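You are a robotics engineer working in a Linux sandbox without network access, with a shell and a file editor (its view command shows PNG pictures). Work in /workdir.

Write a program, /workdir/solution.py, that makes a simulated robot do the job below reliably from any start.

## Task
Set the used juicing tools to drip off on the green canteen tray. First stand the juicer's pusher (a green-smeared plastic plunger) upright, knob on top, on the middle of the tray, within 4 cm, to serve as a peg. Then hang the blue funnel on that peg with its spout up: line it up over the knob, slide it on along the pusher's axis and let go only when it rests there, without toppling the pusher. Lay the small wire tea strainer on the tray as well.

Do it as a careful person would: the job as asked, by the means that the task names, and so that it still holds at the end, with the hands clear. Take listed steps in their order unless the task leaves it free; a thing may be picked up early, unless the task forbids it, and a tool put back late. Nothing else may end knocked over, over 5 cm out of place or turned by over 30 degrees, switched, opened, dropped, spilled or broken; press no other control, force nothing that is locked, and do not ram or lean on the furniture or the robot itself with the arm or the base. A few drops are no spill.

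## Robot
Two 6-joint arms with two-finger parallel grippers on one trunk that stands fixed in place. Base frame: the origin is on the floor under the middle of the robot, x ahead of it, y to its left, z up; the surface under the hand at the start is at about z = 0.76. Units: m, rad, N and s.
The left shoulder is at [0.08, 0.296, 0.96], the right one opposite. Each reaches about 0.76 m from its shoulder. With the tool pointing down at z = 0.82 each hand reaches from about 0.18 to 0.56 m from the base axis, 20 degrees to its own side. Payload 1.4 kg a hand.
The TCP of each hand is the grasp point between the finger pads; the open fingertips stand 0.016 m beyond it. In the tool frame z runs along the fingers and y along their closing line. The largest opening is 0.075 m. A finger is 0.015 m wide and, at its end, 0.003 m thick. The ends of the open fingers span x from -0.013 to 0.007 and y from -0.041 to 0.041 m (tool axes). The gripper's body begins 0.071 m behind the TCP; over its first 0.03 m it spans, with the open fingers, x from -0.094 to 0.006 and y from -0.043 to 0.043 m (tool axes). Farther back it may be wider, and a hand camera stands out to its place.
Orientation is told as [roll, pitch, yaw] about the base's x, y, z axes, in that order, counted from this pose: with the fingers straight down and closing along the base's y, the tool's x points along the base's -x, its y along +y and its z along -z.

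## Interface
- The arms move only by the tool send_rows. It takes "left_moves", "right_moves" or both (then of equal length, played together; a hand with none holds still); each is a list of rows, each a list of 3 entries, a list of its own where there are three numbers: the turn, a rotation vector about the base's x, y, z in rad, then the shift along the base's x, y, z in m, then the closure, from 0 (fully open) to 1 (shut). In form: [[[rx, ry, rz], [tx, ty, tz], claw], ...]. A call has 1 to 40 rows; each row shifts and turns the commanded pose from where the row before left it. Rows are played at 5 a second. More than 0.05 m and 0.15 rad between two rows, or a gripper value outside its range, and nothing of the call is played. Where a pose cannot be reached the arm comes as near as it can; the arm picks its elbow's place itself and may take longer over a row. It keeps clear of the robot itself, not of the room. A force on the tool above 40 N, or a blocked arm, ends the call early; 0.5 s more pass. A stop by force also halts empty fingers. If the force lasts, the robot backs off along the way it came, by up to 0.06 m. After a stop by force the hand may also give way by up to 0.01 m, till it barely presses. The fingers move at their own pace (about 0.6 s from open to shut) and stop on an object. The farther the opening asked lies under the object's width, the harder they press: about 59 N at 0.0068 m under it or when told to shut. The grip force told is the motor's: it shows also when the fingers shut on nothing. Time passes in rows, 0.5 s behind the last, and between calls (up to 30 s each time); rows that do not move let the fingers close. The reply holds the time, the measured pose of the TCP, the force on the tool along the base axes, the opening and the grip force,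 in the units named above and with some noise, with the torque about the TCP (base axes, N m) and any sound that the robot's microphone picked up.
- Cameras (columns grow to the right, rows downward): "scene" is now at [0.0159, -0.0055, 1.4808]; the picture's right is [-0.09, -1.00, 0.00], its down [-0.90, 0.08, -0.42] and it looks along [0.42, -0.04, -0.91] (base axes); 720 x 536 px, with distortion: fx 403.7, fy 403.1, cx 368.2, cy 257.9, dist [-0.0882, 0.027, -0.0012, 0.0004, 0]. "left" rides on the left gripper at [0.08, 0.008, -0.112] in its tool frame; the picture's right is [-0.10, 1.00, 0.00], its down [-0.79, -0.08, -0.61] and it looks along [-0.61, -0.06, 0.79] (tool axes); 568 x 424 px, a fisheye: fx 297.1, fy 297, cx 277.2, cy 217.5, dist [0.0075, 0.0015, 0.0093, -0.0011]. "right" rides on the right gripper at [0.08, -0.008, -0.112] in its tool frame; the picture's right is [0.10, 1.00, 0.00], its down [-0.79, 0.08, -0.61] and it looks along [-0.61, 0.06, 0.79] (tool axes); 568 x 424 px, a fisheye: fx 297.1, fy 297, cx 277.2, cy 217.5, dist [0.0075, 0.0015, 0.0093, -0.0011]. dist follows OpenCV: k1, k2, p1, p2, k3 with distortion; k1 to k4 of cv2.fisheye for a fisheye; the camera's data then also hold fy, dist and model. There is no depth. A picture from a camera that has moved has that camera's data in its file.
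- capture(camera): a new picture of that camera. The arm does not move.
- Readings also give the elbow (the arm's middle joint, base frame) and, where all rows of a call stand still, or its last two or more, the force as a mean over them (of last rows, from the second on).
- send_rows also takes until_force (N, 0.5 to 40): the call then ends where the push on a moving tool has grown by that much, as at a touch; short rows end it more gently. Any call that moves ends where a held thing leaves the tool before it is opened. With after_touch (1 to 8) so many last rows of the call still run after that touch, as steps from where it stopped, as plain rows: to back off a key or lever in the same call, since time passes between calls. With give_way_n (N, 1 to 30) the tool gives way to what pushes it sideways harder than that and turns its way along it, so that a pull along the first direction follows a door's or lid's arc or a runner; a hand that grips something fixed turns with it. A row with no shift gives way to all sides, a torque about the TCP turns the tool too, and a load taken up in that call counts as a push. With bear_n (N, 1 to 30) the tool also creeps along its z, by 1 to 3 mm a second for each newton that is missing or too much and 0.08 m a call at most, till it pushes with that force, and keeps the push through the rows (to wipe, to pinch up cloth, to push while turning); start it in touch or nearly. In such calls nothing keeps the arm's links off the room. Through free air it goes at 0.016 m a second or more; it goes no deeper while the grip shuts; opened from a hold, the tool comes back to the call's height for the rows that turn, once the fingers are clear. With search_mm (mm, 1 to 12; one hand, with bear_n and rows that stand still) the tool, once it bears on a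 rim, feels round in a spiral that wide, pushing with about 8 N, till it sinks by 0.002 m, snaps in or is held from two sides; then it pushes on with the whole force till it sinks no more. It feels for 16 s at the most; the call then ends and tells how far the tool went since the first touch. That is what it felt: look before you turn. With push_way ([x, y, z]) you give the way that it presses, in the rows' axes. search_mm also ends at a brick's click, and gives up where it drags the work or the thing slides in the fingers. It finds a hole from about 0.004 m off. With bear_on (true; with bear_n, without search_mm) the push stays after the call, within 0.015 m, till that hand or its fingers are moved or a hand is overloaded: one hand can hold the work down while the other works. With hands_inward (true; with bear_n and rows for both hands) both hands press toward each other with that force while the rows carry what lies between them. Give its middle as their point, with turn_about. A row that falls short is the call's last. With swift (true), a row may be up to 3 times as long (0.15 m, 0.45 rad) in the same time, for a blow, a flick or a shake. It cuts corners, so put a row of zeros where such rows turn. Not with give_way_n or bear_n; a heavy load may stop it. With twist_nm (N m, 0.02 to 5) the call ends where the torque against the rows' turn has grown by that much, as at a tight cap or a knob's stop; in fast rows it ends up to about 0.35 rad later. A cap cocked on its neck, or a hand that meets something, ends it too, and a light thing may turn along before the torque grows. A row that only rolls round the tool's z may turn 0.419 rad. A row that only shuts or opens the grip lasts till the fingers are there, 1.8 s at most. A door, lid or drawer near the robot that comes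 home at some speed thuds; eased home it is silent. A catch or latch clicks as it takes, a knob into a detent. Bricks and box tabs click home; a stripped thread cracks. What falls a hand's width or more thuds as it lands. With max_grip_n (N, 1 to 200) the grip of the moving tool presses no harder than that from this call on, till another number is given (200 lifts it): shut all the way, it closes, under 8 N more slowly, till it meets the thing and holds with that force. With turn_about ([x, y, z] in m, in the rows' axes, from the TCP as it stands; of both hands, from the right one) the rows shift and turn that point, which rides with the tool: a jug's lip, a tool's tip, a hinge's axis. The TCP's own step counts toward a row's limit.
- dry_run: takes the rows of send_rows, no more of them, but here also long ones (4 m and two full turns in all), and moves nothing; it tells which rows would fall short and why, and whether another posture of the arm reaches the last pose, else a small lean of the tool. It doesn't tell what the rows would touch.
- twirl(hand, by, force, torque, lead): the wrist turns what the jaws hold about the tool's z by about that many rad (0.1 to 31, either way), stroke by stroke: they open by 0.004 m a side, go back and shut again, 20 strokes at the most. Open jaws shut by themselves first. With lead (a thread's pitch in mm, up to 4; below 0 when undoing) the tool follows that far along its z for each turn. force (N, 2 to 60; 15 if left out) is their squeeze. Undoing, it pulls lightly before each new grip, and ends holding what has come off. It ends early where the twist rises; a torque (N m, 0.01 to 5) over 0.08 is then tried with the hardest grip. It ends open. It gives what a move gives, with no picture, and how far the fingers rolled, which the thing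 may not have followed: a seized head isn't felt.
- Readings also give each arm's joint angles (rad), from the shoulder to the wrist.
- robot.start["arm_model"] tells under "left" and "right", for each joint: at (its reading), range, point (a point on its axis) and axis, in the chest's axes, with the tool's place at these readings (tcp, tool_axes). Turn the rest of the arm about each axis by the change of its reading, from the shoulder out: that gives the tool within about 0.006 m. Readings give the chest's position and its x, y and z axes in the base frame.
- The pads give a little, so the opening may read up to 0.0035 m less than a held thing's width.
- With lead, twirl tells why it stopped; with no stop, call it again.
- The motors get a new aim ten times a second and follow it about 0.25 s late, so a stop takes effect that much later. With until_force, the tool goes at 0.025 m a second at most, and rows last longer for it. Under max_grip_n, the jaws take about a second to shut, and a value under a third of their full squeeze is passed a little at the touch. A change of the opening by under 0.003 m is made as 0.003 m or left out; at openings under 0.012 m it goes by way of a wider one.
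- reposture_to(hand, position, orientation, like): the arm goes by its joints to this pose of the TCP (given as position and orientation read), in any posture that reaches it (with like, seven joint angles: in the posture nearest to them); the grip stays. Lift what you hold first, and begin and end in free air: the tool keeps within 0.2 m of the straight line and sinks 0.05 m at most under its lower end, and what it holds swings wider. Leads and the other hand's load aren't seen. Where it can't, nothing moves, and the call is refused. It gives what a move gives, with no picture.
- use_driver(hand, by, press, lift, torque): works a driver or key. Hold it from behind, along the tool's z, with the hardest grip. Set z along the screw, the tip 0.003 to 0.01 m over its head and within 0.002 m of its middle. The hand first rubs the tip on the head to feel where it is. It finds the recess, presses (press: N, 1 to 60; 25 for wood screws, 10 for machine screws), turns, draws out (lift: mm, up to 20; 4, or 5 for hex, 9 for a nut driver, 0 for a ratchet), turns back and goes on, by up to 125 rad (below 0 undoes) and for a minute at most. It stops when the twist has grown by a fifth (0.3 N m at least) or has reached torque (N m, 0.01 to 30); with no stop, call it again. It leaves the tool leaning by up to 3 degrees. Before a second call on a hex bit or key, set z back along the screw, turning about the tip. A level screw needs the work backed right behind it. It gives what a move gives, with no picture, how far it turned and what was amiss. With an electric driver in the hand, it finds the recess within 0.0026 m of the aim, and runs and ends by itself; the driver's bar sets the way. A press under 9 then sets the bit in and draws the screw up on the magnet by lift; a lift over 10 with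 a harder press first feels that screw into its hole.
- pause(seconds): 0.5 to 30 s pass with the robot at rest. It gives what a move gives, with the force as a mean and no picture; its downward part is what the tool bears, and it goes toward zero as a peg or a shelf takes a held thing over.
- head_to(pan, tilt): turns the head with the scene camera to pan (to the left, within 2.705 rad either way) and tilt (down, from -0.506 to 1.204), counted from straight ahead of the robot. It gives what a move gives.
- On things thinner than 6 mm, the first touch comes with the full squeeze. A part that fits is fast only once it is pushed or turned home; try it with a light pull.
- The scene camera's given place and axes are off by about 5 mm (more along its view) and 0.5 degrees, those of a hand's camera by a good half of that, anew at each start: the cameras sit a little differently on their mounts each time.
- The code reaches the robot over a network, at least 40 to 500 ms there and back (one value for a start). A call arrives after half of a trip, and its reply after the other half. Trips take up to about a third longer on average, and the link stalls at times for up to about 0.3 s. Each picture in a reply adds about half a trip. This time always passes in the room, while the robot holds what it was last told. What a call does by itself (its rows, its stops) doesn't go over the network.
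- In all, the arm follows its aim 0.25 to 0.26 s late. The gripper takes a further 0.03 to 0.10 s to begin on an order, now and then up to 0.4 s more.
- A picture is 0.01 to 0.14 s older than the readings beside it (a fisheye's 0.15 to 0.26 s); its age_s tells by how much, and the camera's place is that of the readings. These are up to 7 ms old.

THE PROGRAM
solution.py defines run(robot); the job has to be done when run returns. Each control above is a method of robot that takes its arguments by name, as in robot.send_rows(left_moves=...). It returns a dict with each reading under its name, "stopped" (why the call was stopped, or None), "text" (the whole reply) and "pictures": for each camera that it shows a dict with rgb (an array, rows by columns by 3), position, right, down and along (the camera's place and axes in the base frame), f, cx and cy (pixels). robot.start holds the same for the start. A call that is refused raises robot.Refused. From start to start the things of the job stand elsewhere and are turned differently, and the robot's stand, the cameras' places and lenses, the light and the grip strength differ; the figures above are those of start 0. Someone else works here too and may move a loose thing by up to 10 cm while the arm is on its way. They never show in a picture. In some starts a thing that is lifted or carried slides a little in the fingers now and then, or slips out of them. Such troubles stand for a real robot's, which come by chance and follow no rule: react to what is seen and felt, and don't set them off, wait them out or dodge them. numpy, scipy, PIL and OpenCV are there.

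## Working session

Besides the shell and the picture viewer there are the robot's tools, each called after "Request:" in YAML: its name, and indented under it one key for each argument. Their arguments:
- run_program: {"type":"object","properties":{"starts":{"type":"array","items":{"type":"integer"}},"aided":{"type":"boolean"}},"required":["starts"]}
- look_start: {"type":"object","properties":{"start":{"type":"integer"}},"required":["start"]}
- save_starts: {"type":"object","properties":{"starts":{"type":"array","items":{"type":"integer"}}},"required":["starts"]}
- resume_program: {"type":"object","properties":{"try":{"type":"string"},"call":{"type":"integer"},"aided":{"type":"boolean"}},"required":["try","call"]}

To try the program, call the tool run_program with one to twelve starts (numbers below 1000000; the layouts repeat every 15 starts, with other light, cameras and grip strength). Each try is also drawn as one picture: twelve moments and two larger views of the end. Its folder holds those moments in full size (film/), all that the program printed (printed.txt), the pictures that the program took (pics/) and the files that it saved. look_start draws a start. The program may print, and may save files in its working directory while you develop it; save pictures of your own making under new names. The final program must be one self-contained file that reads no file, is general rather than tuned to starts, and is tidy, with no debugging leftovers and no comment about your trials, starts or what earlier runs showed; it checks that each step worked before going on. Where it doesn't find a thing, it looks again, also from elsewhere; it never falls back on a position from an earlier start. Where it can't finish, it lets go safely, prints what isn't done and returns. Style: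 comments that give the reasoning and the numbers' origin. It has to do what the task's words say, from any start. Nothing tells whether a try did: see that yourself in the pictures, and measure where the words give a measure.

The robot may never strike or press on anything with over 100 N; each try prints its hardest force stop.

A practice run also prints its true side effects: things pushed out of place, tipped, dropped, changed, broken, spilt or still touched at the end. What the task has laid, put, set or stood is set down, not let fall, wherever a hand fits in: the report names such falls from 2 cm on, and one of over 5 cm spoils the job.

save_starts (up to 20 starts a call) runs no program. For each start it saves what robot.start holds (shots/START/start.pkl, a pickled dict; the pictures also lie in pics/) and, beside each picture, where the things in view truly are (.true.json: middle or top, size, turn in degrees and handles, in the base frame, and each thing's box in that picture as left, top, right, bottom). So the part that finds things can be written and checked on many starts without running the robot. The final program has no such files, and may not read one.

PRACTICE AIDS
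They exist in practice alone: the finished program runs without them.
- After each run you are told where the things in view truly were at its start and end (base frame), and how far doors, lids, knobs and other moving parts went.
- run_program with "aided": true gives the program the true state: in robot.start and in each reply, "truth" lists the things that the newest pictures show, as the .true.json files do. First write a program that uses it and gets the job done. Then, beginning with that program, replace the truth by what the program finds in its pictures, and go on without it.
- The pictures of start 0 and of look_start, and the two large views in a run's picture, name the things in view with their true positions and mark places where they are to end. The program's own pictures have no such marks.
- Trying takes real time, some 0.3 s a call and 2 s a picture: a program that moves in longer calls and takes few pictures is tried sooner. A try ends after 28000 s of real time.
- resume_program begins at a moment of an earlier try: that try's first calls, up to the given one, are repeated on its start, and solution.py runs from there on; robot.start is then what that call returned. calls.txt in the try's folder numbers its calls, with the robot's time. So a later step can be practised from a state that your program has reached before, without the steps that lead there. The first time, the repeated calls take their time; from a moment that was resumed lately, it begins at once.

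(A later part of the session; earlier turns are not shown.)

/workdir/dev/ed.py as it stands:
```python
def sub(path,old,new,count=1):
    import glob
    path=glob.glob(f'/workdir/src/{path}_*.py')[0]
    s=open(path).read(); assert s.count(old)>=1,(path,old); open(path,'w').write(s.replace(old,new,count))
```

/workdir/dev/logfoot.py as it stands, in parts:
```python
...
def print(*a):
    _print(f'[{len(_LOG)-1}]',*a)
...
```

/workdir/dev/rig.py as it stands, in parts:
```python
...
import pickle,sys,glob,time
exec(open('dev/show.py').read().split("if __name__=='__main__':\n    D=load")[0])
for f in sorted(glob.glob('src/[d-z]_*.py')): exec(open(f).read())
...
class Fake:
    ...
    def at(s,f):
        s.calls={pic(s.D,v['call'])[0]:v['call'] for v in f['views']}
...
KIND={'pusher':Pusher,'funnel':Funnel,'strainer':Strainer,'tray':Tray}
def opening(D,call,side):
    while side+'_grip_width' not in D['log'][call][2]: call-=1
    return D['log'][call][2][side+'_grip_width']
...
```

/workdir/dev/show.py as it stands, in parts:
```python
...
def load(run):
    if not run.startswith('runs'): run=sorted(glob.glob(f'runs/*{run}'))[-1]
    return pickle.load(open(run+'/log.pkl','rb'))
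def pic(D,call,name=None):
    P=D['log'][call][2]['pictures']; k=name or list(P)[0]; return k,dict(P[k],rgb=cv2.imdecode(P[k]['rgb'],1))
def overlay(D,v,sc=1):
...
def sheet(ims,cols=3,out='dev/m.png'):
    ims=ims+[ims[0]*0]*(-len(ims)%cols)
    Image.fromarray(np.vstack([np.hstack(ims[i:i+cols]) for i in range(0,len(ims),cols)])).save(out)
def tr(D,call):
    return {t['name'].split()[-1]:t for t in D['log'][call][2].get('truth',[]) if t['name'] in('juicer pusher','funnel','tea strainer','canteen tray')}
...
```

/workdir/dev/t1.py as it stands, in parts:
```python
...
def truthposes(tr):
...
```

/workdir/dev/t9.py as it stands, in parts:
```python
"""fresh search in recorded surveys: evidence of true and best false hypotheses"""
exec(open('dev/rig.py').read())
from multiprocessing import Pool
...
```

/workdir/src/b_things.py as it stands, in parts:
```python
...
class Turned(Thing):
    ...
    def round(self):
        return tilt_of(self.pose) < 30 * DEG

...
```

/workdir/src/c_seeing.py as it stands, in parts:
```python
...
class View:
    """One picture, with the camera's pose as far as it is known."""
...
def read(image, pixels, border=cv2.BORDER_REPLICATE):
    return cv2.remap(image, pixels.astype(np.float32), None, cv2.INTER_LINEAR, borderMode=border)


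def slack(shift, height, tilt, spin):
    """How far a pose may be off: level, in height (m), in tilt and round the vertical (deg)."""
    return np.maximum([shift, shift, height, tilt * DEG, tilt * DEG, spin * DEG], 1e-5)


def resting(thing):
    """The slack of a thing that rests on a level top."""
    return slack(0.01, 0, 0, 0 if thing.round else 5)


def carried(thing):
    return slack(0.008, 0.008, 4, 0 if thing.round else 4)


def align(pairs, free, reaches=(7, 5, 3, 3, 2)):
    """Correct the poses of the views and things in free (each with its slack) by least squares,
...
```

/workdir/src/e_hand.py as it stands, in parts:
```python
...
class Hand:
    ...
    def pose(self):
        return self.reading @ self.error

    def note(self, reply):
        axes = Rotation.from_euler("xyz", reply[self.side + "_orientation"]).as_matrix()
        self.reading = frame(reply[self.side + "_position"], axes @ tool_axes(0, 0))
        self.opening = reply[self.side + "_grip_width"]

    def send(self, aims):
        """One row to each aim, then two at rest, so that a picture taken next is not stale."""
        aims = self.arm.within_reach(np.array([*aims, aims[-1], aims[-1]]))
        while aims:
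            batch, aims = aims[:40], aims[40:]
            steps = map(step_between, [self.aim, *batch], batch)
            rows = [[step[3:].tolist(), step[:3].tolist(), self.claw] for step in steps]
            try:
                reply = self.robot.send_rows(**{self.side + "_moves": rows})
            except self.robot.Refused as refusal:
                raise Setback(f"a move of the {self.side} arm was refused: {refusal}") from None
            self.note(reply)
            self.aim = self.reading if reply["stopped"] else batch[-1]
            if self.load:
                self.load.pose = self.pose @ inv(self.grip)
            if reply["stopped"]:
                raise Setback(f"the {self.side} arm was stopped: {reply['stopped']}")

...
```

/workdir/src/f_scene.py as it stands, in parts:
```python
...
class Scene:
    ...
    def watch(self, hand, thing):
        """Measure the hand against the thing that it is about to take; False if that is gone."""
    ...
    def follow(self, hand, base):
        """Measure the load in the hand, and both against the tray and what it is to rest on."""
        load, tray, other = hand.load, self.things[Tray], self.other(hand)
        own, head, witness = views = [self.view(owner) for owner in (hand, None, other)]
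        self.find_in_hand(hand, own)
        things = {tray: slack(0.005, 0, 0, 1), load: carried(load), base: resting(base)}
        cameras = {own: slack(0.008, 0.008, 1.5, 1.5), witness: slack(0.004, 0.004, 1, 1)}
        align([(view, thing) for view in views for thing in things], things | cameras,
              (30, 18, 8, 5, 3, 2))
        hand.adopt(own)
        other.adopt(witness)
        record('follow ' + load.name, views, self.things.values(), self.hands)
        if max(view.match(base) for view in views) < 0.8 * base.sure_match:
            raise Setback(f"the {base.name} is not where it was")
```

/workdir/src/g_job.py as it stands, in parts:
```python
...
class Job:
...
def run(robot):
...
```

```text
truly, at the end (base frame, m): juicer pusher middle [0.545, -0.121, 0.837], turned -4.0 degrees; serving tray top [0.49, -0.09, 0.764], turned -90.0 degrees; funnel middle [0.542, -0.13, 0.914], turned -105.0 degrees; tea strainer middle [0.424, 0.003, 0.788], turned 59.0 degrees; film roll middle [0.456, -0.462, 1.152], turned to -0.0 degrees (shut 0.0, open 360.0); sealer plate middle [0.441, -0.462, 0.944], slid to -0.0 (shut 0.0, open 0.026); cup sealer middle [0.452, -0.457, 0.97], turned -90.0 degrees; pulp lump middle [0.458, 0.401, 0.795], turned 160.0 degrees; right juicer latch middle [0.539, 0.333, 0.89], turned to 0.0 degrees (shut 0.0, open 28.0); pulp lump middle [0.455, 0.421, 0.792], turned 99.0 degrees; juicer lid middle [0.562, 0.417, 0.947], turned -90.0 degrees; pulp box middle [0.456, 0.417, 0.805], turned -90.0 degrees; sealer power switch middle [0.386, -0.547, 1.006], turned to -10.0 degrees (shut -10.0, open 10.0); pulp lump middle [0.459, 0.4, 0.779], turned -39.0 degrees; pulp lump middle [0.458, 0.429, 0.78], turned -89.0 degrees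; pulp lump middle [0.487, 0.429, 0.797], turned -149.0 degrees
truly, parts that move: right juicer latch turns from 0 (shut) to 28 (open) degrees: 0 at the start, 0 to 0 on the way, 0 at the end; sealer drawer slides from 0 (shut) to 125 (open) mm: 0 at the start, 0 to 0 on the way, 0 at the end; sealer plate slides from 0 (shut) to 26 (open) mm: -0 at the start, -0 to -0 on the way, -0 at the end; tool drawer slides from 0 (shut) to 340 (open) mm: 0 at the start, 0 to 0 on the way, 0 at the end; film roll turns from 0 (shut) to 360 (open) degrees: -0 at the start, -0 to -0 on the way, -0 at the end; sealer power switch turns from -10 (shut) to 10 (open) degrees: -10 at the start, -10 to -10 on the way, -10 at the end; left juicer latch turns from 0 (shut) to 28 (open) degrees: 0 at the start, 0 to 0 on the way, 0 at the end; golden syrup bottle flip lid turns from 0 (shut) to 150 (open) degrees: -0 at the start, -0 to -0 on the way, -0 at the end
[125] Could not hang the funnel on the pusher yet: the pusher is not where it was
[242] Could not lay the strainer on the tray yet: the strainer does not come to rest in its place
[253] Could not lay the strainer on the tray yet: the strainer is not where it was
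[303] Not done: stand the pusher on the middle of the tray

start 22: the program ran to its end; ended at 460 s after 342 calls; force stops 0; side effects: juicer pusher tipped; funnel was dropped, not set down; picture: runs/007_start22/film.png
truly, at the start (base frame, m): juicer pusher middle [0.517, 0.143, 0.833], turned -174.0 degrees; serving tray top [0.39, -0.19, 0.764], turned -90.0 degrees; funnel middle [0.362, 0.147, 0.822], turned 86.0 degrees; tea strainer middle [0.25, 0.16, 0.784], turned -90.0 degrees; canteen tray middle [0.39, -0.19, 0.771], turned -90.0 degrees; yellow power lead middle [0.395, 0.58, 1.003]; left juicer latch middle [0.439, 0.401, 0.89], turned to 0.0 degrees (shut 0.0, open 28.0); juicer lid middle [0.462, 0.317, 0.947], turned -90.0 degrees; cup sealer middle [0.352, -0.557, 0.97], turned -90.0 degrees; sealer drawer middle [0.316, -0.562, 0.822], slid to 0.0 (shut 0.0, open 0.125); pulp lump middle [0.355, 0.321, 0.792], turned 99.0 degrees; pulp box middle [0.356, 0.317, 0.805], turned -90.0 degrees; pulp lump middle [0.358, 0.329, 0.78], turned -89.0 degrees; pulp lump middle [0.358, 0.301, 0.795], turned 160.0 degrees; juicer strainer middle [0.49, 0.311, 0.889], turned -90.0 degrees; plastic cup middle [0.491, 0.454, 0.823], turned 110.0 degrees
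truly, at the end (base frame, m): juicer pusher middle [0.355, -0.261, 0.794], turned 148.0 degrees; serving tray top [0.39, -0.19, 0.764], turned -90.0 degrees; funnel middle [0.417, -0.175, 0.844], turned 91.0 degrees; tea strainer middle [0.381, -0.05, 0.788], turned -15.0 degrees; right juicer latch middle [0.439, 0.233, 0.89], turned to 0.0 degrees (shut 0.0, open 28.0); juicer lid middle [0.462, 0.317, 0.947], turned -90.0 degrees; pulp lump middle [0.358, 0.301, 0.795], turned 160.0 degrees; pulp lump middle [0.355, 0.321, 0.792], turned 99.0 degrees; pulp box middle [0.356, 0.317, 0.805], turned -90.0 degrees; pulp lump middle [0.359, 0.3, 0.779], turned -39.0 degrees; pulp lump middle [0.358, 0.329, 0.78], turned -89.0 degrees; juicer strainer middle [0.49, 0.311, 0.889], turned -90.0 degrees; juicer middle [0.484, 0.317, 0.835], turned -90.0 degrees; canteen tray middle [0.39, -0.19, 0.771], turned -90.0 degrees; yellow power lead middle [0.395, 0.58, 1.003]; plastic cup middle [0.491, 0.454, 0.823], turned 110.0 degrees
truly, parts that move: left juicer latch turns from 0 (shut) to 28 (open) degrees: 0 at the start, 0 to 0 on the way, 0 at the end; sealer drawer slides from 0 (shut) to 125 (open) mm: 0 at the start, 0 to 0 on the way, 0 at the end; right juicer latch turns from 0 (shut) to 28 (open) degrees: 0 at the start, 0 to 0 on the way, 0 at the end; film roll turns from 0 (shut) to 360 (open) degrees: -0 at the start, -0 to -0 on the way, -0 at the end; sealer plate slides from 0 (shut) to 26 (open) mm: -0 at the start, -0 to -0 on the way, -0 at the end; tool drawer slides from 0 (shut) to 340 (open) mm: 0 at the start, 0 to 0 on the way, 0 at the end
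[193] Could not hang the funnel on the pusher yet: the funnel does not come to rest in its place
[255] Could not hang the funnel on the pusher yet: the pusher is not where it was
[279] Not found: pusher
[342] Not found: pusher
[342] Not done: stand the pusher on the middle of the tray; hang the funnel on the pusher

start 23: the program ran to its end; ended at 233 s after 193 calls; force stops 0; side effects: none; picture: runs/007_start23/film.png
truly, at the start (base frame, m): juicer pusher middle [0.568, 0.108, 0.833], turned 56.0 degrees; serving tray top [0.39, -0.19, 0.764], turned -90.0 degrees; funnel middle [0.374, 0.157, 0.822], turned 3.0 degrees; tea strainer middle [0.25, 0.16, 0.784], turned -90.0 degrees; canteen tray middle [0.39, -0.19, 0.771], turned -90.0 degrees; yellow power lead middle [0.395, 0.58, 1.003]; left juicer latch middle [0.439, 0.401, 0.89], turned to 0.0 degrees (shut 0.0, open 28.0); juicer lid middle [0.462, 0.317, 0.947], turned -90.0 degrees; cup sealer middle [0.352, -0.557, 0.97], turned -90.0 degrees; pulp lump middle [0.355, 0.321, 0.792], turned 99.0 degrees; pulp box middle [0.356, 0.317, 0.805], turned -90.0 degrees; pulp lump middle [0.358, 0.329, 0.78], turned -89.0 degrees; pulp lump middle [0.358, 0.301, 0.795], turned 160.0 degrees; juicer strainer middle [0.49, 0.311, 0.889], turned -90.0 degrees; plastic cup middle [0.491, 0.454, 0.823], turned 110.0 degrees; right juicer latch middle [0.439, 0.233, 0.89], turned to 0.0 degrees (shut 0.0, open 28.0)
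truly, at the end (base frame, m): juicer pusher middle [0.393, -0.193, 0.837], turned 7.0 degrees; serving tray top [0.39, -0.19, 0.764], turned -90.0 degrees; funnel middle [0.402, -0.196, 0.914], turned -17.0 degrees; tea strainer middle [0.365, -0.047, 0.788], turned -14.0 degrees; juicer lid middle [0.462, 0.317, 0.947], turned -90.0 degrees; right juicer latch middle [0.439, 0.233, 0.89], turned to 0.0 degrees (shut 0.0, open 28.0); left juicer latch middle [0.439, 0.401, 0.89], turned to 0.0 degrees (shut 0.0, open 28.0); pulp lump middle [0.358, 0.301, 0.795], turned 160.0 degrees; pulp box middle [0.356, 0.317, 0.805], turned -90.0 degrees; pulp lump middle [0.355, 0.321, 0.792], turned 99.0 degrees; juicer strainer middle [0.49, 0.311, 0.889], turned -90.0 degrees; pulp lump middle [0.359, 0.3, 0.779], turned -39.0 degrees; pulp lump middle [0.358, 0.329, 0.78], turned -89.0 degrees; yellow power lead middle [0.395, 0.58, 1.003]; canteen tray middle [0.39, -0.19, 0.771], turned -90.0 degrees; film roll middle [0.356, -0.562, 1.152], turned to -0.0 degrees (shut 0.0, open 360.0)
truly, parts that move: left juicer latch turns from 0 (shut) to 28 (open) degrees: 0 at the start, 0 to 0 on the way, 0 at the end; right juicer latch turns from 0 (shut) to 28 (open) degrees: 0 at the start, 0 to 0 on the way, 0 at the end; sealer drawer slides from 0 (shut) to 125 (open) mm: 0 at the start, 0 to 0 on the way, 0 at the end; film roll turns from 0 (shut) to 360 (open) degrees: -0 at the start, -0 to -0 on the way, -0 at the end; sealer plate slides from 0 (shut) to 26 (open) mm: -0 at the start, -0 to -0 on the way, -0 at the end; tool drawer slides from 0 (shut) to 340 (open) mm: 0 at the start, 0 to 0 on the way, 0 at the end
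[193] Done: all three tools are on the tray.

start 24: the program ran to its end; ended at 410 s after 249 calls; force stops 0; side effects: none; picture: runs/007_start24/film.png
truly, at the start (base frame, m): juicer pusher middle [0.561, 0.099, 0.833], turned -76.0 degrees; serving tray top [0.39, -0.19, 0.764], turned -90.0 degrees; funnel middle [0.387, 0.123, 0.822], turned -107.0 degrees; tea strainer middle [0.26, 0.167, 0.784], turned 90.0 degrees; canteen tray middle [0.39, -0.19, 0.771], turned -90.0 degrees; yellow power lead middle [0.395, 0.58, 1.003]; left juicer latch middle [0.439, 0.401, 0.89], turned to 0.0 degrees (shut 0.0, open 28.0); cup sealer middle [0.352, -0.557, 0.97], turned -90.0 degrees; juicer lid middle [0.462, 0.317, 0.947], turned -90.0 degrees; sealer drawer middle [0.316, -0.562, 0.822], slid to 0.0 (shut 0.0, open 0.125); pulp lump middle [0.355, 0.321, 0.792], turned 99.0 degrees; pulp box middle [0.356, 0.317, 0.805], turned -90.0 degrees; pulp lump middle [0.358, 0.329, 0.78], turned -89.0 degrees; pulp lump middle [0.358, 0.301, 0.795], turned 160.0 degrees; juicer strainer middle [0.49, 0.311, 0.889], turned -90.0 degrees; plastic cup middle [0.491, 0.454, 0.823], turned 110.0 degrees
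truly, at the end (base frame, m): juicer pusher middle [0.369, -0.22, 0.837], turned -156.0 degrees; serving tray top [0.39, -0.19, 0.764], turned -90.0 degrees; funnel middle [0.353, -0.224, 0.915], turned -125.0 degrees; tea strainer middle [0.357, -0.043, 0.788], turned -166.0 degrees; juicer lid middle [0.462, 0.317, 0.947], turned -90.0 degrees; left juicer latch middle [0.439, 0.401, 0.89], turned to 0.0 degrees (shut 0.0, open 28.0); right juicer latch middle [0.439, 0.233, 0.89], turned to 0.0 degrees (shut 0.0, open 28.0); yellow power lead middle [0.395, 0.58, 1.003]; pulp box middle [0.356, 0.317, 0.805], turned -90.0 degrees; pulp lump middle [0.358, 0.301, 0.795], turned 160.0 degrees; pulp lump middle [0.355, 0.321, 0.792], turned 99.0 degrees; juicer strainer middle [0.49, 0.311, 0.889], turned -90.0 degrees; pulp lump middle [0.358, 0.329, 0.78], turned -89.0 degrees; juicer middle [0.484, 0.317, 0.835], turned -90.0 degrees; canteen tray middle [0.39, -0.19, 0.771], turned -90.0 degrees; film roll middle [0.356, -0.562, 1.152], turned to -0.0 degrees (shut 0.0, open 360.0)
truly, parts that move: left juicer latch turns from 0 (shut) to 28 (open) degrees: 0 at the start, 0 to 0 on the way, 0 at the end; sealer drawer slides from 0 (shut) to 125 (open) mm: 0 at the start, 0 to 0 on the way, 0 at the end; right juicer latch turns from 0 (shut) to 28 (open) degrees: 0 at the start, 0 to 0 on the way, 0 at the end; film roll turns from 0 (shut) to 360 (open) degrees: -0 at the start, -0 to -0 on the way, -0 at the end; sealer plate slides from 0 (shut) to 26 (open) mm: -0 at the start, -0 to -0 on the way, -0 at the end; tool drawer slides from 0 (shut) to 340 (open) mm: 0 at the start, 0 to 0 on the way, 0 at the end
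[68] Could not hang the funnel on the pusher yet: the funnel is not where it was
[125] Could not hang the funnel on the pusher yet: the pusher is not where it was
[190] Could not hang the funnel on the pusher yet: the pusher is not where it was
[249] Not done: stand the pusher on the middle of the tray

start 25: the program ran to its end; ended at 220 s after 179 calls; force stops 0; side effects: none; picture: runs/007_start25/film.png
truly, at the start (base frame, m): juicer pusher middle [0.676, 0.242, 0.833], turned -171.0 degrees; serving tray top [0.414, -0.087, 0.764], turned 91.0 degrees; funnel middle [0.42, 0.22, 0.822], turned -90.0 degrees; tea strainer middle [0.289, 0.249, 0.784], turned -91.0 degrees; pulp lump middle [0.405, 0.421, 0.792], turned 99.0 degrees; canteen tray middle [0.414, -0.087, 0.771], turned 91.0 degrees; pulp box middle [0.406, 0.417, 0.805], turned -90.0 degrees; right juicer latch middle [0.489, 0.333, 0.89], turned to 0.0 degrees (shut 0.0, open 28.0); pulp lump middle [0.408, 0.429, 0.78], turned -89.0 degrees; juicer lid middle [0.512, 0.417, 0.947], turned -90.0 degrees; cup sealer middle [0.402, -0.457, 0.97], turned -90.0 degrees; sealer drawer middle [0.366, -0.462, 0.822], slid to 0.0 (shut 0.0, open 0.125); juicer middle [0.534, 0.417, 0.835], turned -90.0 degrees; juicer strainer middle [0.54, 0.411, 0.889], turned -90.0 degrees; tool drawer middle [0.438, 0.25, 0.647], slid to 0.0 (shut 0.0, open 0.34); film roll middle [0.406, -0.462, 1.152], turned to -0.0 degrees (shut 0.0, open 360.0)
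truly, at the end (base frame, m): juicer pusher middle [0.419, -0.094, 0.837], turned 170.0 degrees; serving tray top [0.414, -0.087, 0.764], turned 91.0 degrees; funnel middle [0.409, -0.093, 0.914], turned 171.0 degrees; tea strainer middle [0.432, 0.058, 0.788], turned -15.0 degrees; film roll middle [0.406, -0.462, 1.152], turned to -0.0 degrees (shut 0.0, open 360.0); sealer plate middle [0.391, -0.462, 0.944], slid to -0.0 (shut 0.0, open 0.026); cup sealer middle [0.402, -0.457, 0.97], turned -90.0 degrees; juicer lid middle [0.512, 0.417, 0.947], turned -90.0 degrees; right juicer latch middle [0.489, 0.333, 0.89], turned to 0.0 degrees (shut 0.0, open 28.0); pulp lump middle [0.408, 0.401, 0.795], turned 160.0 degrees; sealer power switch middle [0.336, -0.547, 1.006], turned to -10.0 degrees (shut -10.0, open 10.0); pulp lump middle [0.405, 0.421, 0.792], turned 99.0 degrees; pulp box middle [0.406, 0.417, 0.805], turned -90.0 degrees; left juicer latch middle [0.489, 0.501, 0.89], turned to 0.0 degrees (shut 0.0, open 28.0); pulp lump middle [0.409, 0.4, 0.779], turned -39.0 degrees; pulp lump middle [0.408, 0.429, 0.78], turned -89.0 degrees
truly, parts that move: right juicer latch turns from 0 (shut) to 28 (open) degrees: 0 at the start, 0 to 0 on the way, 0 at the end; sealer drawer slides from 0 (shut) to 125 (open) mm: 0 at the start, 0 to 0 on the way, 0 at the end; tool drawer slides from 0 (shut) to 340 (open) mm: 0 at the start, 0 to 0 on the way, 0 at the end; film roll turns from 0 (shut) to 360 (open) degrees: -0 at the start, -0 to -0 on the way, -0 at the end; left juicer latch turns from 0 (shut) to 28 (open) degrees: 0 at the start, 0 to 0 on the way, 0 at the end; sealer power switch turns from -10 (shut) to 10 (open) degrees: -10 at the start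, -10 to -10 on the way, -10 at the end; sealer plate slides from 0 (shut) to 26 (open) mm: -0 at the start, -0 to -0 on the way, -0 at the end; golden syrup bottle flip lid turns from 0 (shut) to 150 (open) degrees: -0 at the start, -0 to -0 on the way, -0 at the end
[179] Done: all three tools are on the tray.

start 26: the program ran to its end; ended at 509 s after 333 calls; force stops 0; side effects: none; picture: runs/007_start26/film.png
truly, at the start (base frame, m): juicer pusher middle [0.651, 0.155, 0.833], turned 98.0 degrees; serving tray top [0.44, -0.14, 0.764], turned -90.0 degrees; funnel middle [0.463, 0.191, 0.822], turned 12.0 degrees; tea strainer middle [0.3, 0.21, 0.784], turned -90.0 degrees; pulp lump middle [0.405, 0.371, 0.792], turned 99.0 degrees; pulp box middle [0.406, 0.367, 0.805], turned -90.0 degrees; right juicer latch middle [0.489, 0.283, 0.89], turned to 0.0 degrees (shut 0.0, open 28.0); pulp lump middle [0.408, 0.379, 0.78], turned -89.0 degrees; canteen tray middle [0.44, -0.14, 0.771], turned -90.0 degrees; sealer drawer middle [0.366, -0.512, 0.822], slid to 0.0 (shut 0.0, open 0.125); cup sealer middle [0.402, -0.507, 0.97], turned -90.0 degrees; juicer lid middle [0.512, 0.367, 0.947], turned -90.0 degrees; juicer middle [0.534, 0.367, 0.835], turned -90.0 degrees; juicer strainer middle [0.54, 0.361, 0.889], turned -90.0 degrees; tool drawer middle [0.438, 0.2, 0.647], slid to 0.0 (shut 0.0, open 0.34); film roll middle [0.406, -0.512, 1.152], turned to -0.0 degrees (shut 0.0, open 360.0)
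truly, at the end (base frame, m): juicer pusher middle [0.44, -0.143, 0.837], turned 48.0 degrees; serving tray top [0.44, -0.14, 0.764], turned -90.0 degrees; funnel middle [0.443, -0.152, 0.915], turned -67.0 degrees; tea strainer middle [0.414, -0.019, 0.788], turned 14.0 degrees; juicer lid middle [0.512, 0.367, 0.947], turned -90.0 degrees; right juicer latch middle [0.489, 0.283, 0.89], turned to 0.0 degrees (shut 0.0, open 28.0); left juicer latch middle [0.489, 0.451, 0.89], turned to 0.0 degrees (shut 0.0, open 28.0); pulp lump middle [0.408, 0.351, 0.795], turned 160.0 degrees; pulp lump middle [0.405, 0.371, 0.792], turned 99.0 degrees; pulp box middle [0.406, 0.367, 0.805], turned -90.0 degrees; pulp lump middle [0.408, 0.379, 0.78], turned -89.0 degrees; film roll middle [0.406, -0.512, 1.152], turned to -0.0 degrees (shut 0.0, open 360.0); juicer strainer middle [0.54, 0.361, 0.889], turned -90.0 degrees; sealer plate middle [0.391, -0.512, 0.944], slid to -0.0 (shut 0.0, open 0.026); pulp lump middle [0.437, 0.383, 0.782], turned 10.0 degrees; cup sealer middle [0.402, -0.507, 0.97], turned -90.0 degrees
truly, parts that move: right juicer latch turns from 0 (shut) to 28 (open) degrees: 0 at the start, 0 to 0 on the way, 0 at the end; sealer drawer slides from 0 (shut) to 125 (open) mm: 0 at the start, 0 to 0 on the way, 0 at the end; tool drawer slides from 0 (shut) to 340 (open) mm: 0 at the start, 0 to 0 on the way, 0 at the end; film roll turns from 0 (shut) to 360 (open) degrees: -0 at the start, -0 to -0 on the way, -0 at the end; left juicer latch turns from 0 (shut) to 28 (open) degrees: 0 at the start, 0 to 0 on the way, 0 at the end; sealer power switch turns from -10 (shut) to 10 (open) degrees: -10 at the start, -10 to -10 on the way, -10 at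 the end; sealer plate slides from 0 (shut) to 26 (open) mm: -0 at the start, -0 to -0 on the way, -0 at the end; golden syrup bottle flip lid turns from 0 (shut) to 150 (open) degrees: -0 at the start, -0 to -0 on the way, -0 at the end
[122] Could not lay the strainer on the tray yet: the strainer is not where it was
[268] Could not lay the strainer on the tray yet: the strainer does not come to rest in its place
[333] Done: all three tools are on the tray.
```

```bash
cd /workdir && python3 dev/show.py 007_start17 ev 90 135 | grep -v evidence | cut -c1-200; python3 dev/show.py 007_start18 ev 110 170 | grep -v evidence | cut -c1-200
```

```text
93 FIT16 follow funnel t[-7, 10, 0] f[-3, 8, -1] p[-5, 9, 0] s[-3, 8, 0] sup f0.63 | t0.89 f0.96 p1.0 s0.7 | t1.0 f0.93 p0.91 s0.81
93 in hand 0.48 7 width 0.0165 slid [ -2.  -1.   0.   7. -16.   0.]
98 FIT17 follow funnel t[-7, 9, 0] f[-1, 8, -2] p[-3, 9, 0] s[-3, 8, 0] sup t0.18 f0.55 | t0.91 f0.96 p0.93 s0.76 | t0.97 f0.94 p0.77 s0.74
98 in hand 0.46 7 width 0.0165 slid [ -4.  -2.   0.  19. -41.  -0.]
109 lowered -4.3 after 10 p[0.489, -0.145, 0.838]2 f[0.485, -0.156, 0.915]2
113 FIT18 follow funnel t[-7, 9, 0] f[0, 7, -2] p[12, 15, 1] s[-3, 8, 0] sup t0.9 f0.66 p0.34 | t0.82 f0.95 p0.02 s0.55 | t0.99 f0.95 p0.48 s0.81
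113 in hand 0.49 7 width 0.0165 slid [ -2.  -0.  -0.   4. -20.   0.]
121 lowered 83.1 after 7 p[0.512, -0.171, 0.837]0 f[0.505, -0.176, 0.917]11
125 route [[0.25, 0.35, 1.07]] 0.011
130 FIT19 survey p[-5, 57, 24] s[-2, 6, 0] f[-13, -15, 64] sup t0.93 p0.24 s0.46 f0.59 | t0.99 p0.41 s0.98 f0.44 | t1.0 p0.32 s0.74 f0.23
130 plan left 0.023 0.027 lean 75 head -100
130 route [[0.509, -0.052, 0.965]] 0.03
133 FIT20 watch pusher t[-6, 10, 0] p[-6, 58, 24] s[-2, 6, 0] f[-13, -15, 64] sup t0.72 p0.25
133 match 0.17
125 lowered -2.1 after 14 p[0.499, -0.142, 0.837]1 f[0.489, -0.141, 0.914]3
129 FIT18 follow funnel t[-10, -1, 0] f[-6, 0, 5] p[-8, -13, 0] s[-8, -1, 0] sup t0.99 f0.81 p0.18 s0.64 | t0.97 f0.96 p0.4 s0.8 | t0.98 f0.82 p0.3 s0.42
129 in hand 0.63 1 width 0.0166 slid [ -2.  -2.   0.  29. -22.  -1.]
137 lowered 86.2 after 7 p[0.531, -0.129, 0.838]3 f[0.521, -0.125, 0.914]6
141 route [[0.24, -0.24, 1.07]] -0.001
146 FIT19 survey s[-8, -1, 0] f[38, 34, 131] p[54, 36, 37] sup t0.89 s0.76 f0.97 p0.99 | t0.85 s0.8 f0.96 p0.79 | t0.98 s0.5 f0.93 p0.92
146 plan left 0.025 0.024 lean 100 head -144
146 route [[0.409, -0.156, 0.885]] 0.03
149 FIT20 watch pusher t[-12, 0, 0] s[-8, -1, 0] f[38, 34, 131] p[47, 39, 37] sup t0.86 f0.2 p0.98
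149 match 0.69
151 FIT21 watch pusher t[-12, 0, 0] s[-8, -1, 0] f[38, 34, 131] p[45, 39, 37] sup t0.97 f0.05 p0.97
151 match 0.71
153 FIT22 watch pusher t[-12, 0, 0] s[-8, -1, 0] f[38, 34, 131] p[45, 39, 37] sup t0.93 f0.03 p0.96
153 match 0.71
155 FIT23 watch pusher t[-12, 0, 0] s[-8, -1, 0] f[38, 34, 131] p[45, 38, 37] sup t0.96 f0.05 p0.98
155 match 0.74
162 width 0.031
167 FIT24 follow pusher t[-11, 1, 0] s[-8, -1, 0] f[38, 34, 131] p[44, 39, 34] sup t1.0 p1.0 | t0.85 s0.12 f0.92 | t0.97 s0.58 f0.48 p0.65
167 in hand 0.74 1 width 0.031 slid [  0.   3.  -0. -42.  -5.  18.]
167 place 0.016 [ 0.     0.     0.004 -0.    -0.    -2.269]
167 route [[0.403, -0.186, 0.904], [0.479, -0.142, 0.939], [0.479, -0.142, 0.939]] 0.03
```

```bash
cd /workdir && for s in 15 16 19 20 21 22 23 24 25 26; do echo == $s; python3 dev/show.py 007_start$s ev | grep -E "rests|lowered" | cut -c1-120 | awk '{printf "%s%s", $0, (/rests/?"\n":" | ")}'; done; python3 dev/trk.py 007 | grep -E "==|free moved|in (left|right) hand" | cut -c1-150 | awk '/==/{print $2; next} /free/{print; next} {match($0,/\[[^]]*\]/); s=substr($0,RSTART+1,RLENGTH-2); n=split(s,a," "); d=sqrt(a[1]^2+a[2]^2+a[3]^2); if(d>16) print}'
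```

```text
== 15
52 lowered -2.3 after 9 p[0.39, -0.144, 0.837]1 | 56 rests True [ 3.1 -6.1 -2.2 -1.1 -0.8  0. ]
114 lowered -3.3 after 14 p[0.391, -0.146, 0.837]0 f[0.381, -0.149, 0.914]3 | 118 rests True [-0.2 -4.4 -2.1 -2.3 -1.7  0. ]
164 lowered -1.0 after 9 p[0.391, -0.145, 0.837]0 f[0.381, -0.148, 0.914]3 | 168 rests True [ 2.   0.1 -2.4  2.6 -0.4 -0.8]
== 16
58 lowered -1.9 after 11 p[0.441, -0.095, 0.838]2 | 62 rests True [ 4.2 -7.1 -0.9 -1.4 -1.4  0.1]
118 lowered -3.6 after 10 p[0.444, -0.1, 0.837]1 f[0.435, -0.106, 0.914]2 | 122 rests True [-0.1 -4.2 -2.4 -1.5 -1.1  0.5]
165 lowered 0.4 after 8 p[0.444, -0.098, 0.837]0 f[0.434, -0.102, 0.914]3 | 169 rests True [ 2.4  0.9  2.4  1.5  0.7 -0.7]
== 19
61 lowered -3.2 after 18 p[0.439, -0.145, 0.838]2 | 65 rests True [ 4.9 -8.4 -2.4 -2.  -1.8  0.1]
131 lowered -4.6 after 16 p[0.44, -0.148, 0.837]1 f[0.429, -0.15, 0.914]3 | 135 rests True [-0.4 -3.8 -2.5 -2.3  0.1  0.3]
189 lowered -8.5 after 18 p[0.441, -0.147, 0.837]0 f[0.431, -0.149, 0.914]3 | 193 rests True [ 3.9 -3.3 -4.6 -0.  -0.9  0.8]
== 20
57 lowered -0.3 after 13 p[0.441, -0.092, 0.837]1 | 61 rests True [ 4.1 -4.9 -1.  -1.1 -1.3 -0.1]
117 lowered -3.7 after 10 p[0.445, -0.095, 0.838]2 f[0.448, -0.085, 0.914]2 | 129 lowered 85.6 after 7 p[0.478, -0.127, 0.837]0 f[0.475, -0.113, 0.915]12 | 172 lowered 0.3 after 7 p[0.445, -0.09, 0.838]3 f[0.592, -0.269, 0.794]112 | 176 rests True [ 4.5  5.5  1.9  1.2 -1.5 -0.4]
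261 lowered 8.6 after 7 p[0.448, -0.089, 0.837]0 f[0.592, -0.268, 0.794]112 | 265 rests True [5.2 1.9 5.8 2.3 0.4 0.2]
== 21
51 lowered -0.9 after 11 p[0.494, -0.092, 0.838]2 | 55 rests True [ 4.6 -4.7  1.  -0.9 -0.6 -0. ]
110 lowered -4.9 after 12 p[0.497, -0.096, 0.837]1 f[0.498, -0.107, 0.915]2 | 122 lowered 83.3 after 7 p[0.522, -0.121, 0.837]0 f[0.52, -0.127, 0.917]10 | 167 lowered 9.5 after 7 p[0.545, -0.121, 0.837]0 f[0.542, -0.13, 0.914]3 | 171 rests True [ 3.6 -1.1  9.7  0.1 -0.4  0.2]
192 lowered 9.4 after 7 p[0.545, -0.121, 0.837]0 f[0.542, -0.13, 0.914]2 | 196 rests True [ 0.5 -0.6 10.6 -0.1 -0.3  0.2]
216 lowered 9.8 after 7 p[0.545, -0.121, 0.837]0 f[0.542, -0.13, 0.914]2 | 220 rests True [ 2.  -1.1  9.6 -0.8 -0.6  0.1]
239 lowered 6.5 after 15 p[0.545, -0.121, 0.837]0 f[0.542, -0.13, 0.914]2 | 291 lowered 8.7 after 7 p[0.545, -0.121, 0.837]0 f[0.542, -0.13, 0.914]2 | 295 rests True [-0.4 -3.5  7.6  0.3 -0.4 -0.1]
== 22
46 lowered -2.5 after 10 p[0.389, -0.191, 0.837]0 | 50 rests True [ 2.2 -4.  -2.6 -1.  -0.6 -0. ]
110 lowered 0.3 after 7 p[0.392, -0.19, 0.838]3 f[0.396, -0.179, 0.915]1 | 114 rests True [-2.5 24.7  2.   0.6 -1.1  0.1]
137 lowered 0.2 after 7 p[0.392, -0.191, 0.838]2 f[0.397, -0.181, 0.915]1 | 141 rests True [22.3 14.9  1.9  0.7 -1.4  0.2]
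164 lowered 0.6 after 7 p[0.392, -0.189, 0.838]3 f[0.396, -0.178, 0.915]1 | 168 rests True [-2.8 24.   2.3  0.5 -1.3  0.2]
190 lowered 10.7 after 18 p[0.39, -0.191, 0.837]0 | 240 lowered 0.1 after 7 p[0.393, -0.19, 0.838]3 f[0.399, -0.18, 0.915]1 | 252 lowered 85.7 after 7 p[0.411, -0.176, 0.84]19 f[0.429, -0.147, 0.91]16 | 316 lowered -3.0 after 9 p[0.355, -0.261, 0.794]84 f[0.417, -0.175, 0.844]34 | 320 rests True [ 3.  -2.5 -2.7  1.5 -0.7  0.5]
== 23
51 lowered -0.0 after 8 p[0.392, -0.192, 0.837]1 | 55 rests True [ 2.3 -3.  -1.1 -1.1 -0.8  0.4]
104 lowered 0.9 after 7 p[0.396, -0.191, 0.838]3 f[0.407, -0.192, 0.915]1 | 108 rests True [-1.5 13.2  0.8  0.9 -1.   0.3]
130 lowered 0.6 after 6 p[0.396, -0.191, 0.838]2 f[0.407, -0.193, 0.915]1 | 134 rests True [ 0.3 10.7  0.7  1.2 -1.2 -0. ]
181 lowered -3.1 after 9 p[0.393, -0.193, 0.837]0 f[0.402, -0.196, 0.914]3 | 185 rests True [ 0.6 -1.1 -3.6  5.1  0.2  0.4]
== 24
51 lowered -1.8 after 8 p[0.392, -0.192, 0.837]1 | 55 rests True [ 3.1 -3.7 -1.6 -1.2 -0.2  0.2]
122 lowered 2.9 after 24 p[0.392, -0.193, 0.837]0 | 175 lowered -0.6 after 10 p[0.395, -0.192, 0.838]2 f[0.394, -0.201, 0.914]2 | 187 lowered 84.9 after 7 p[0.416, -0.177, 0.839]20 f[0.431, -0.169, 0.916]16 | 235 lowered -2.1 after 9 p[0.369, -0.22, 0.837]0 f[0.353, -0.224, 0.915]18 | 239 rests True [ 1.6  0.3 -3.5  1.4  0.  -0.3]
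== 25
52 lowered -1.8 after 12 p[0.417, -0.093, 0.838]2 | 56 rests True [ 5.3 -8.  -0.7 -1.3 -1.1 -0.1]
119 lowered 0.8 after 13 p[0.425, -0.093, 0.838]5 f[0.418, -0.091, 0.916]2 | 123 rests True [ 8.8 -0.4  1.8 -0.5 -1.8  0.1]
167 lowered 1.5 after 7 p[0.419, -0.094, 0.837]0 f[0.409, -0.093, 0.914]1 | 171 rests True [ 5.  -1.5  1.  -1.8 -0.6 -0.4]
== 26
46 lowered -2.8 after 9 p[0.439, -0.142, 0.837]1 | 50 rests True [ 3.2 -3.8 -2.7 -0.9 -0.9  0.2]
105 lowered -2.9 after 10 p[0.44, -0.145, 0.838]2 f[0.443, -0.156, 0.915]2 | 109 rests True [ 1.2 -5.2 -2.  -1.4 -1.1  0. ]
185 lowered 5.8 after 8 p[0.44, -0.143, 0.837]0 f[0.443, -0.151, 0.915]4 | 189 rests True [ 0.6 -1.4  8.6 -0.  -1.7 -0.2]
207 lowered 6.9 after 7 p[0.44, -0.143, 0.837]0 f[0.443, -0.152, 0.915]3 | 211 rests True [ 2.4 -0.8  8.6 -0.  -1.3 -0.2]
237 lowered 6.7 after 10 p[0.44, -0.143, 0.837]0 f[0.443, -0.152, 0.915]3 | 241 rests True [ 3.9 -1.8  9.3 -0.4 -2.3  0.3]
265 lowered 5.6 after 20 p[0.44, -0.143, 0.837]0 f[0.443, -0.152, 0.915]3 | 319 lowered 6.1 after 4 p[0.44, -0.143, 0.837]0 f[0.443, -0.152, 0.915]3 | 323 rests True [-0.5  0.9  7.9  0.2 -0.7 -0. ]
runs/007_start15
runs/007_start16
runs/007_start17
   115 t=180.9 pusher free moved [0.489, -0.145, 0.838]->[0.508, -0.167, 0.837] yaw 15.0->15.0 tilt 0
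   124 t=195.5 pusher free moved [0.513, -0.171, 0.837]->[0.502, -0.164, 0.795] yaw 16.0->40.0 tilt 83
   124 t=195.5 funnel free moved [0.51, -0.18, 0.914]->[0.456, -0.117, 0.851] yaw -103.0->-105.0 tilt 33
   125 t=196.8 pusher free moved [0.502, -0.164, 0.795]->[0.505, -0.162, 0.794] yaw 40.0->41.0 tilt 84
   125 t=196.8 funnel free moved [0.456, -0.117, 0.851]->[0.467, -0.121, 0.849] yaw -105.0->-107.0 tilt 29
runs/007_start18
   131 t=194.6 pusher free moved [0.499, -0.142, 0.837]->[0.528, -0.131, 0.837] yaw -156.0->-150.0 tilt 1
   139 t=205.9 funnel in right hand moved [-27.  -3. -10.] w 0.0162->0.0443 tilt 3 at [0.509, -0.132, 0.915]
   139 t=205.9 pusher free moved [0.531, -0.129, 0.838]->[0.524, -0.133, 0.838] yaw -148.0->-148.0 tilt 4
   140 t=208.5 pusher free moved [0.524, -0.133, 0.838]->[0.48, -0.157, 0.795] yaw -148.0->-88.0 tilt 84
   141 t=209.8 funnel free moved [0.328, -0.287, 0.803]->[0.334, -0.268, 0.789] yaw 95.0->106.0 tilt 112
runs/007_start19
runs/007_start20
   123 t=148.1 pusher free moved [0.445, -0.095, 0.838]->[0.473, -0.123, 0.837] yaw -1.0->0.0 tilt 0
   131 t=158.3 pusher free moved [0.478, -0.127, 0.837]->[0.499, -0.146, 0.839] yaw 1.0->3.0 tilt 22
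   132 t=160.6 pusher free moved [0.499, -0.146, 0.839]->[0.354, -0.168, 0.795] yaw 3.0->-34.0 tilt 84
   132 t=160.6 funnel free moved [0.522, -0.155, 0.912]->[0.592, -0.269, 0.794] yaw 73.0->28.0 tilt 112
runs/007_start21
   116 t=199.6 pusher free moved [0.497, -0.096, 0.837]->[0.519, -0.118, 0.837] yaw 16.0->16.0 tilt 0
   124 t=213.0 pusher free moved [0.522, -0.121, 0.837]->[0.545, -0.121, 0.837] yaw 17.0->-4.0 tilt 0
runs/007_start22
   115 t=161.5 pusher free moved [0.392, -0.19, 0.838]->[0.389, -0.192, 0.837] yaw 115.0->115.0 tilt 0
   142 t=190.1 pusher free moved [0.392, -0.191, 0.838]->[0.389, -0.192, 0.837] yaw 115.0->115.0 tilt 0
   169 t=218.6 pusher free moved [0.392, -0.189, 0.838]->[0.39, -0.191, 0.837] yaw 114.0->114.0 tilt 0
   172 t=227.0 funnel in right hand moved [ 13. -11.   1.] w 0.0163->0.0163 tilt 3 at [0.366, 0.147, 0.863]
   246 t=326.4 pusher free moved [0.393, -0.19, 0.838]->[0.405, -0.177, 0.84] yaw 114.0->118.0 tilt 15
   254 t=337.1 pusher free moved [0.412, -0.176, 0.84]->[0.355, -0.261, 0.794] yaw 121.0->148.0 tilt 84
   297 t=403.7 strainer in left hand moved [-8. 16.  4.] w 0.0169->0.0169 tilt 4 at [0.4, -0.045, 0.803]
runs/007_start23
   34 t=55.3 pusher in left hand moved [ 9. 12. -7.] w 0.0307->0.0307 tilt 3 at [0.389, -0.166, 0.869]
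   109 t=141.3 pusher free moved [0.396, -0.191, 0.838]->[0.393, -0.193, 0.837] yaw 7.0->7.0 tilt 0
   135 t=164.0 pusher free moved [0.396, -0.191, 0.838]->[0.393, -0.193, 0.837] yaw 7.0->7.0 tilt 0
   163 t=202.0 strainer in left hand moved [-15.  18.   6.] w 0.017->0.017 tilt 8 at [0.381, -0.03, 0.828]
runs/007_start24
   64 t=112.5 funnel free moved [0.387, 0.123, 0.822]->[0.339, 0.107, 0.822] yaw -107.0->-105.0 tilt 0
   181 t=298.4 pusher free moved [0.395, -0.192, 0.838]->[0.409, -0.179, 0.84] yaw -146.0->-154.0 tilt 16
   190 t=313.6 funnel free moved [0.42, -0.189, 0.917]->[0.362, -0.228, 0.913] yaw -109.0->-127.0 tilt 4
   194 t=322.4 funnel free moved [0.362, -0.228, 0.913]->[0.353, -0.224, 0.915] yaw -127.0->-125.0 tilt 18
runs/007_start25
   124 t=155.8 pusher free moved [0.425, -0.093, 0.838]->[0.419, -0.094, 0.837] yaw 170.0->170.0 tilt 0
runs/007_start26
   118 t=191.6 strainer free moved [0.3, 0.21, 0.784]->[0.367, 0.177, 0.784] yaw -90.0->-76.0 tilt 4
   119 t=193.3 strainer free moved [0.367, 0.177, 0.784]->[0.382, 0.171, 0.784] yaw -76.0->-75.0 tilt 3
```

```bash
cd /workdir && cat > dev/replay.py <<'E'
"""replay.py GLOB [-v]: chain of recorded looks through the current code; errors of load against base"""
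exec(open('dev/rig.py').read())
from multiprocessing import Pool
cv2.setNumThreads(1); Fake.Refused=Exception
if os.path.exists('/tmp/patch.py') if (os:=__import__('os')) else 0: exec(open('/tmp/patch.py').read())
def truth_at(D,call):
    T={}; R={}
    for i in range(call+1): T.update(truthposes(D['log'][i][2].get('truth',[]))); R.update(tr(D,i))
    return T,R
def one(run):
    D=load(run); job=Job(Fake(D)); out=[]; sc=job.scene; H={h.side:h for h in job.hands}; prev=None
    for n,f in enumerate(D['fits']):
        job.robot.at(f); T,R=truth_at(D,f['call'])
        if any(x['tilt']>30 for x in R.values()): break
        cams=[pic(D,v['call'])[0] for v in f['views']]; tag=f['tag'].split()
        for h in job.hands:
            h.reading=f['hands'][h.side][1]; h.opening=opening(D,f['call'],h.side)
            if h.load and (tag[0]!='follow'): h.load=None
            if n==0: h.mount=inv(f['hands'][h.side][0])@f['views'][cams.index(h.side)]['pose']
        if tag[0]=='survey':     # take the recorded result
            job.things.clear(); job.things.update({KIND[k]:KIND[k](p) for k,p in f['things'].items()})
            for h in job.hands: h.error=inv(h.reading)@f['hands'][h.side][0]
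            sc.head_error=inv(View(pic(D,f['views'][0]['call'])[1]).stated)@f['views'][0]['pose']
        elif tag[0]=='watch':
            sc.watch(H[cams[0]],job.things[KIND[tag[1]]])
        else:
            h=H[cams[0]]; thing=job.things[KIND[tag[1]]]; base=job.things[Pusher if tag[1]=='funnel' else Tray]
            if not h.load:
                c=next(i for i in range(prev['call'],f['call']) if D['log'][i][0]=='send_rows' and D['log'][i][1][h.side+'_moves'][0][2]==1)
                now,o=h.reading,h.opening; h.note(D['log'][c][2]); h.load,h.grip=thing,inv(thing.pose)@h.pose; h.reading,h.opening=now,o
            thing.pose=h.pose@inv(h.grip); err=''
            try: sc.follow(h,base)
            except Setback as e: err=str(e)
            if T[tag[1]][1,3]<.1:
                e=(thing.position-base.position)-(T[tag[1]][:3,3]-T[base.name][:3,3])
                out.append((run[5:],f['call'],tag[1],e*1e3,(base.position-job.things[Tray].position-T[base.name][:3,3]+T['tray'][:3,3])*1e3,T[tag[1]][2,3],err))
        prev=f
    return out
if __name__=='__main__':
    with Pool(2) as p: L=sum(p.map(one,sorted(sum([glob.glob('runs/'+g) for g in sys.argv[1].split(',')],[]))),[])
    for k in('pusher','funnel','strainer'):
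        E=np.array([l[3] for l in L if l[2]==k]); print(k,len(E),'mean',E.mean(0).round(1),'sd',E.std(0).round(1),'xy pct',np.percentile(norm(E[:,:2],axis=1),[50,90,100]).round(1))
    for l in L:
        if '-v' in sys.argv or l[6] or norm(l[3][:2])>(12 if l[2]=='strainer' else 7) or abs(l[3][2])>7: print(l[0],l[1],l[2],l[3].round(0),'base',l[4].round(0),round(l[5],3),l[6])
E
python3 - <<'E'
exec(open('/workdir/dev/ed.py').read())
sub('f','''        things = {tray: slack(0.005, 0, 0, 1), load: carried(load), base: resting(base)}
        cameras = {own: slack(0.008, 0.008, 1.5, 1.5), witness: slack(0.004, 0.004, 1, 1)}
        align([(view, thing) for view in views for thing in things], things | cameras,
              (30, 18, 8, 5, 3, 2))
''','''        free = {own: slack(0.008, 0.008, 1.5, 1.5), witness: slack(0.004, 0.004, 1, 1),
                load: carried(load)}
        align([(view, thing) for view in views for thing in (tray, load)], free, (30, 18, 8))
        # The peg joins in only now: half hidden by the funnel, it would lead a wide search astray.
        things = {load: carried(load), tray: slack(0.005, 0, 0, 1), base: slack(0.002, 0, 0, 1)}
        align([(view, thing) for view in views for thing in things], free | things, (5, 3, 2))
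''')
sub('f',"< 0.8 * base.sure_match:","< max(base.least_match, 0.25):")
E
rm -f /tmp/patch.py; time python3 dev/replay.py '007*'
```

```text
pusher 37 mean [ 1.4 -0.8 -0.9] sd [2.1 1.2 1.4] xy pct [2.1 4.5 7.1]
funnel 64 mean [ 1.4 -0.4  0.4] sd [2.3 1.6 1.5] xy pct [2.3 4.8 7. ]
strainer 42 mean [ 0.4 -0.3  8.3] sd [6.1 6.8 7.4] xy pct [ 4.3  9.  45.5]
007_start18 129 funnel [7. 2. 4.] base [-1. -1. -0.] 0.847 
007_start19 65 pusher [ 6. -3. -2.] base [0. 0. 0.] 0.763 
007_start19 164 strainer [ 34.  31. -13.] base [0. 0. 0.] 0.8 
007_start19 169 strainer [ 7. 13. -1.] base [0. 0. 0.] 0.808 
007_start21 153 strainer [ 1. -8. 11.] base [0. 0. 0.] 0.8 
007_start21 158 strainer [ 1. -9. 13.] base [0. 0. 0.] 0.783 
007_start21 171 strainer [ 2. -9. 17.] base [0. 0. 0.] 0.758 
007_start21 176 strainer [ 3. -9. 17.] base [0. 0. 0.] 0.792 
007_start21 183 strainer [ 1. -9. 17.] base [0. 0. 0.] 0.786 
007_start21 196 strainer [ 2. -9. 17.] base [0. 0. 0.] 0.758 
007_start21 201 strainer [ 1. -9. 19.] base [0. 0. 0.] 0.792 
007_start21 207 strainer [-1. -7. 19.] base [0. 0. 0.] 0.781 
007_start21 220 strainer [-2. -7. 17.] base [0. 0. 0.] 0.758 
007_start21 278 strainer [-5. -5.  9.] base [0. 0. 0.] 0.789 
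007_start21 283 strainer [-5. -2. 15.] base [0. 0. 0.] 0.784 
007_start21 295 strainer [-4. -3.  8.] base [0. 0. 0.] 0.763 
007_start25 154 strainer [-0.  2. 10.] base [0. 0. 0.] 0.799 
007_start26 171 strainer [-4.  0. 13.] base [0. 0. 0.] 0.792 
007_start26 189 strainer [-3. -0. 14.] base [0. 0. 0.] 0.758 
007_start26 194 strainer [-4. -1. 14.] base [0. 0. 0.] 0.796 
007_start26 199 strainer [-4. -0. 15.] base [0. 0. 0.] 0.785 
007_start26 211 strainer [-4. -1. 14.] base [0. 0. 0.] 0.757 
007_start26 216 strainer [-4.  0. 13.] base [0. 0. 0.] 0.791 
007_start26 221 strainer [-4. -0. 13.] base [0. 0. 0.] 0.784 
007_start26 241 strainer [-4. -1. 13.] base [0. 0. 0.] 0.757 
007_start26 312 strainer [-4.  0. 13.] base [0. 0. 0.] 0.788 
007_start26 323 strainer [-4. -0. 15.] base [0. 0. 0.] 0.757 
real	1m3.127s
user	1m46.333s
sys	0m0.779s
```

```bash
cd /workdir && python3 dev/show.py 007_start19 ev 150 176 | grep -v evidence | cut -c1-200; python3 - <<'E'
exec(open('/workdir/dev/show.py').read().split("if __name__=='__main__':\n    D=load")[0])
ims=[]
for run,call in(('007_start19',164),('007_start21',158)):
    D=load(run); f=next(f for f in D['fits'] if f['call']==call); ims+=[overlay(D,v) for v in f['views']]
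sheet(ims)
E
```

```text
150 FIT22 watch strainer f[0, -1, 3] p[4, 4, 0] s[2, 1, 0] sup s0.79
150 match 0.56
153 FIT23 watch strainer f[0, -1, 3] p[4, 4, 0] s[2, -2, 0] sup s0.81
153 match 0.54
156 width 0.0169
160 FIT24 follow strainer f[0, -1, 3] p[4, 4, 0] s[-43, 6, -5] sup s0.69 | t0.95 f0.75 p0.48 s0.29 | t0.99 f0.48 p0.65 s0.35
160 in hand 0.57 1 width 0.0169 slid [-2. -2. -3.  5. -6. 10.]
160 place 0.021 [0.045 0.135 0.004 0.    0.    2.88 ]
160 route [[0.229, 0.245, 0.817], [0.372, 0.064, 0.852], [0.422, 0.014, 0.822]] 0.03
164 FIT25 follow strainer t[-2, 2, 0] f[0, -1, 3] p[4, 4, 0] s[13, 30, -6] sup t0.23 f0.05 p0.35 s0.96 | t0.92 f0.74 p0.45 | t0.95 f0.52 p0.6 s0.15
164 in hand 0.83 1 width 0.0169 slid [  0.   1.   2.   5.   5. -27.]
169 FIT26 follow strainer t[-2, 2, 0] f[0, -1, 3] p[4, 4, 0] s[3, 13, 0] sup t0.79 f0.04 p0.47 s0.98 | t0.93 f0.76 p0.48 s0.42 | t0.96 f0.48 p0.68 s0.54
169 in hand 0.86 1 width 0.0169 slid [-0. -0. -0. 17.  5. -3.]
```

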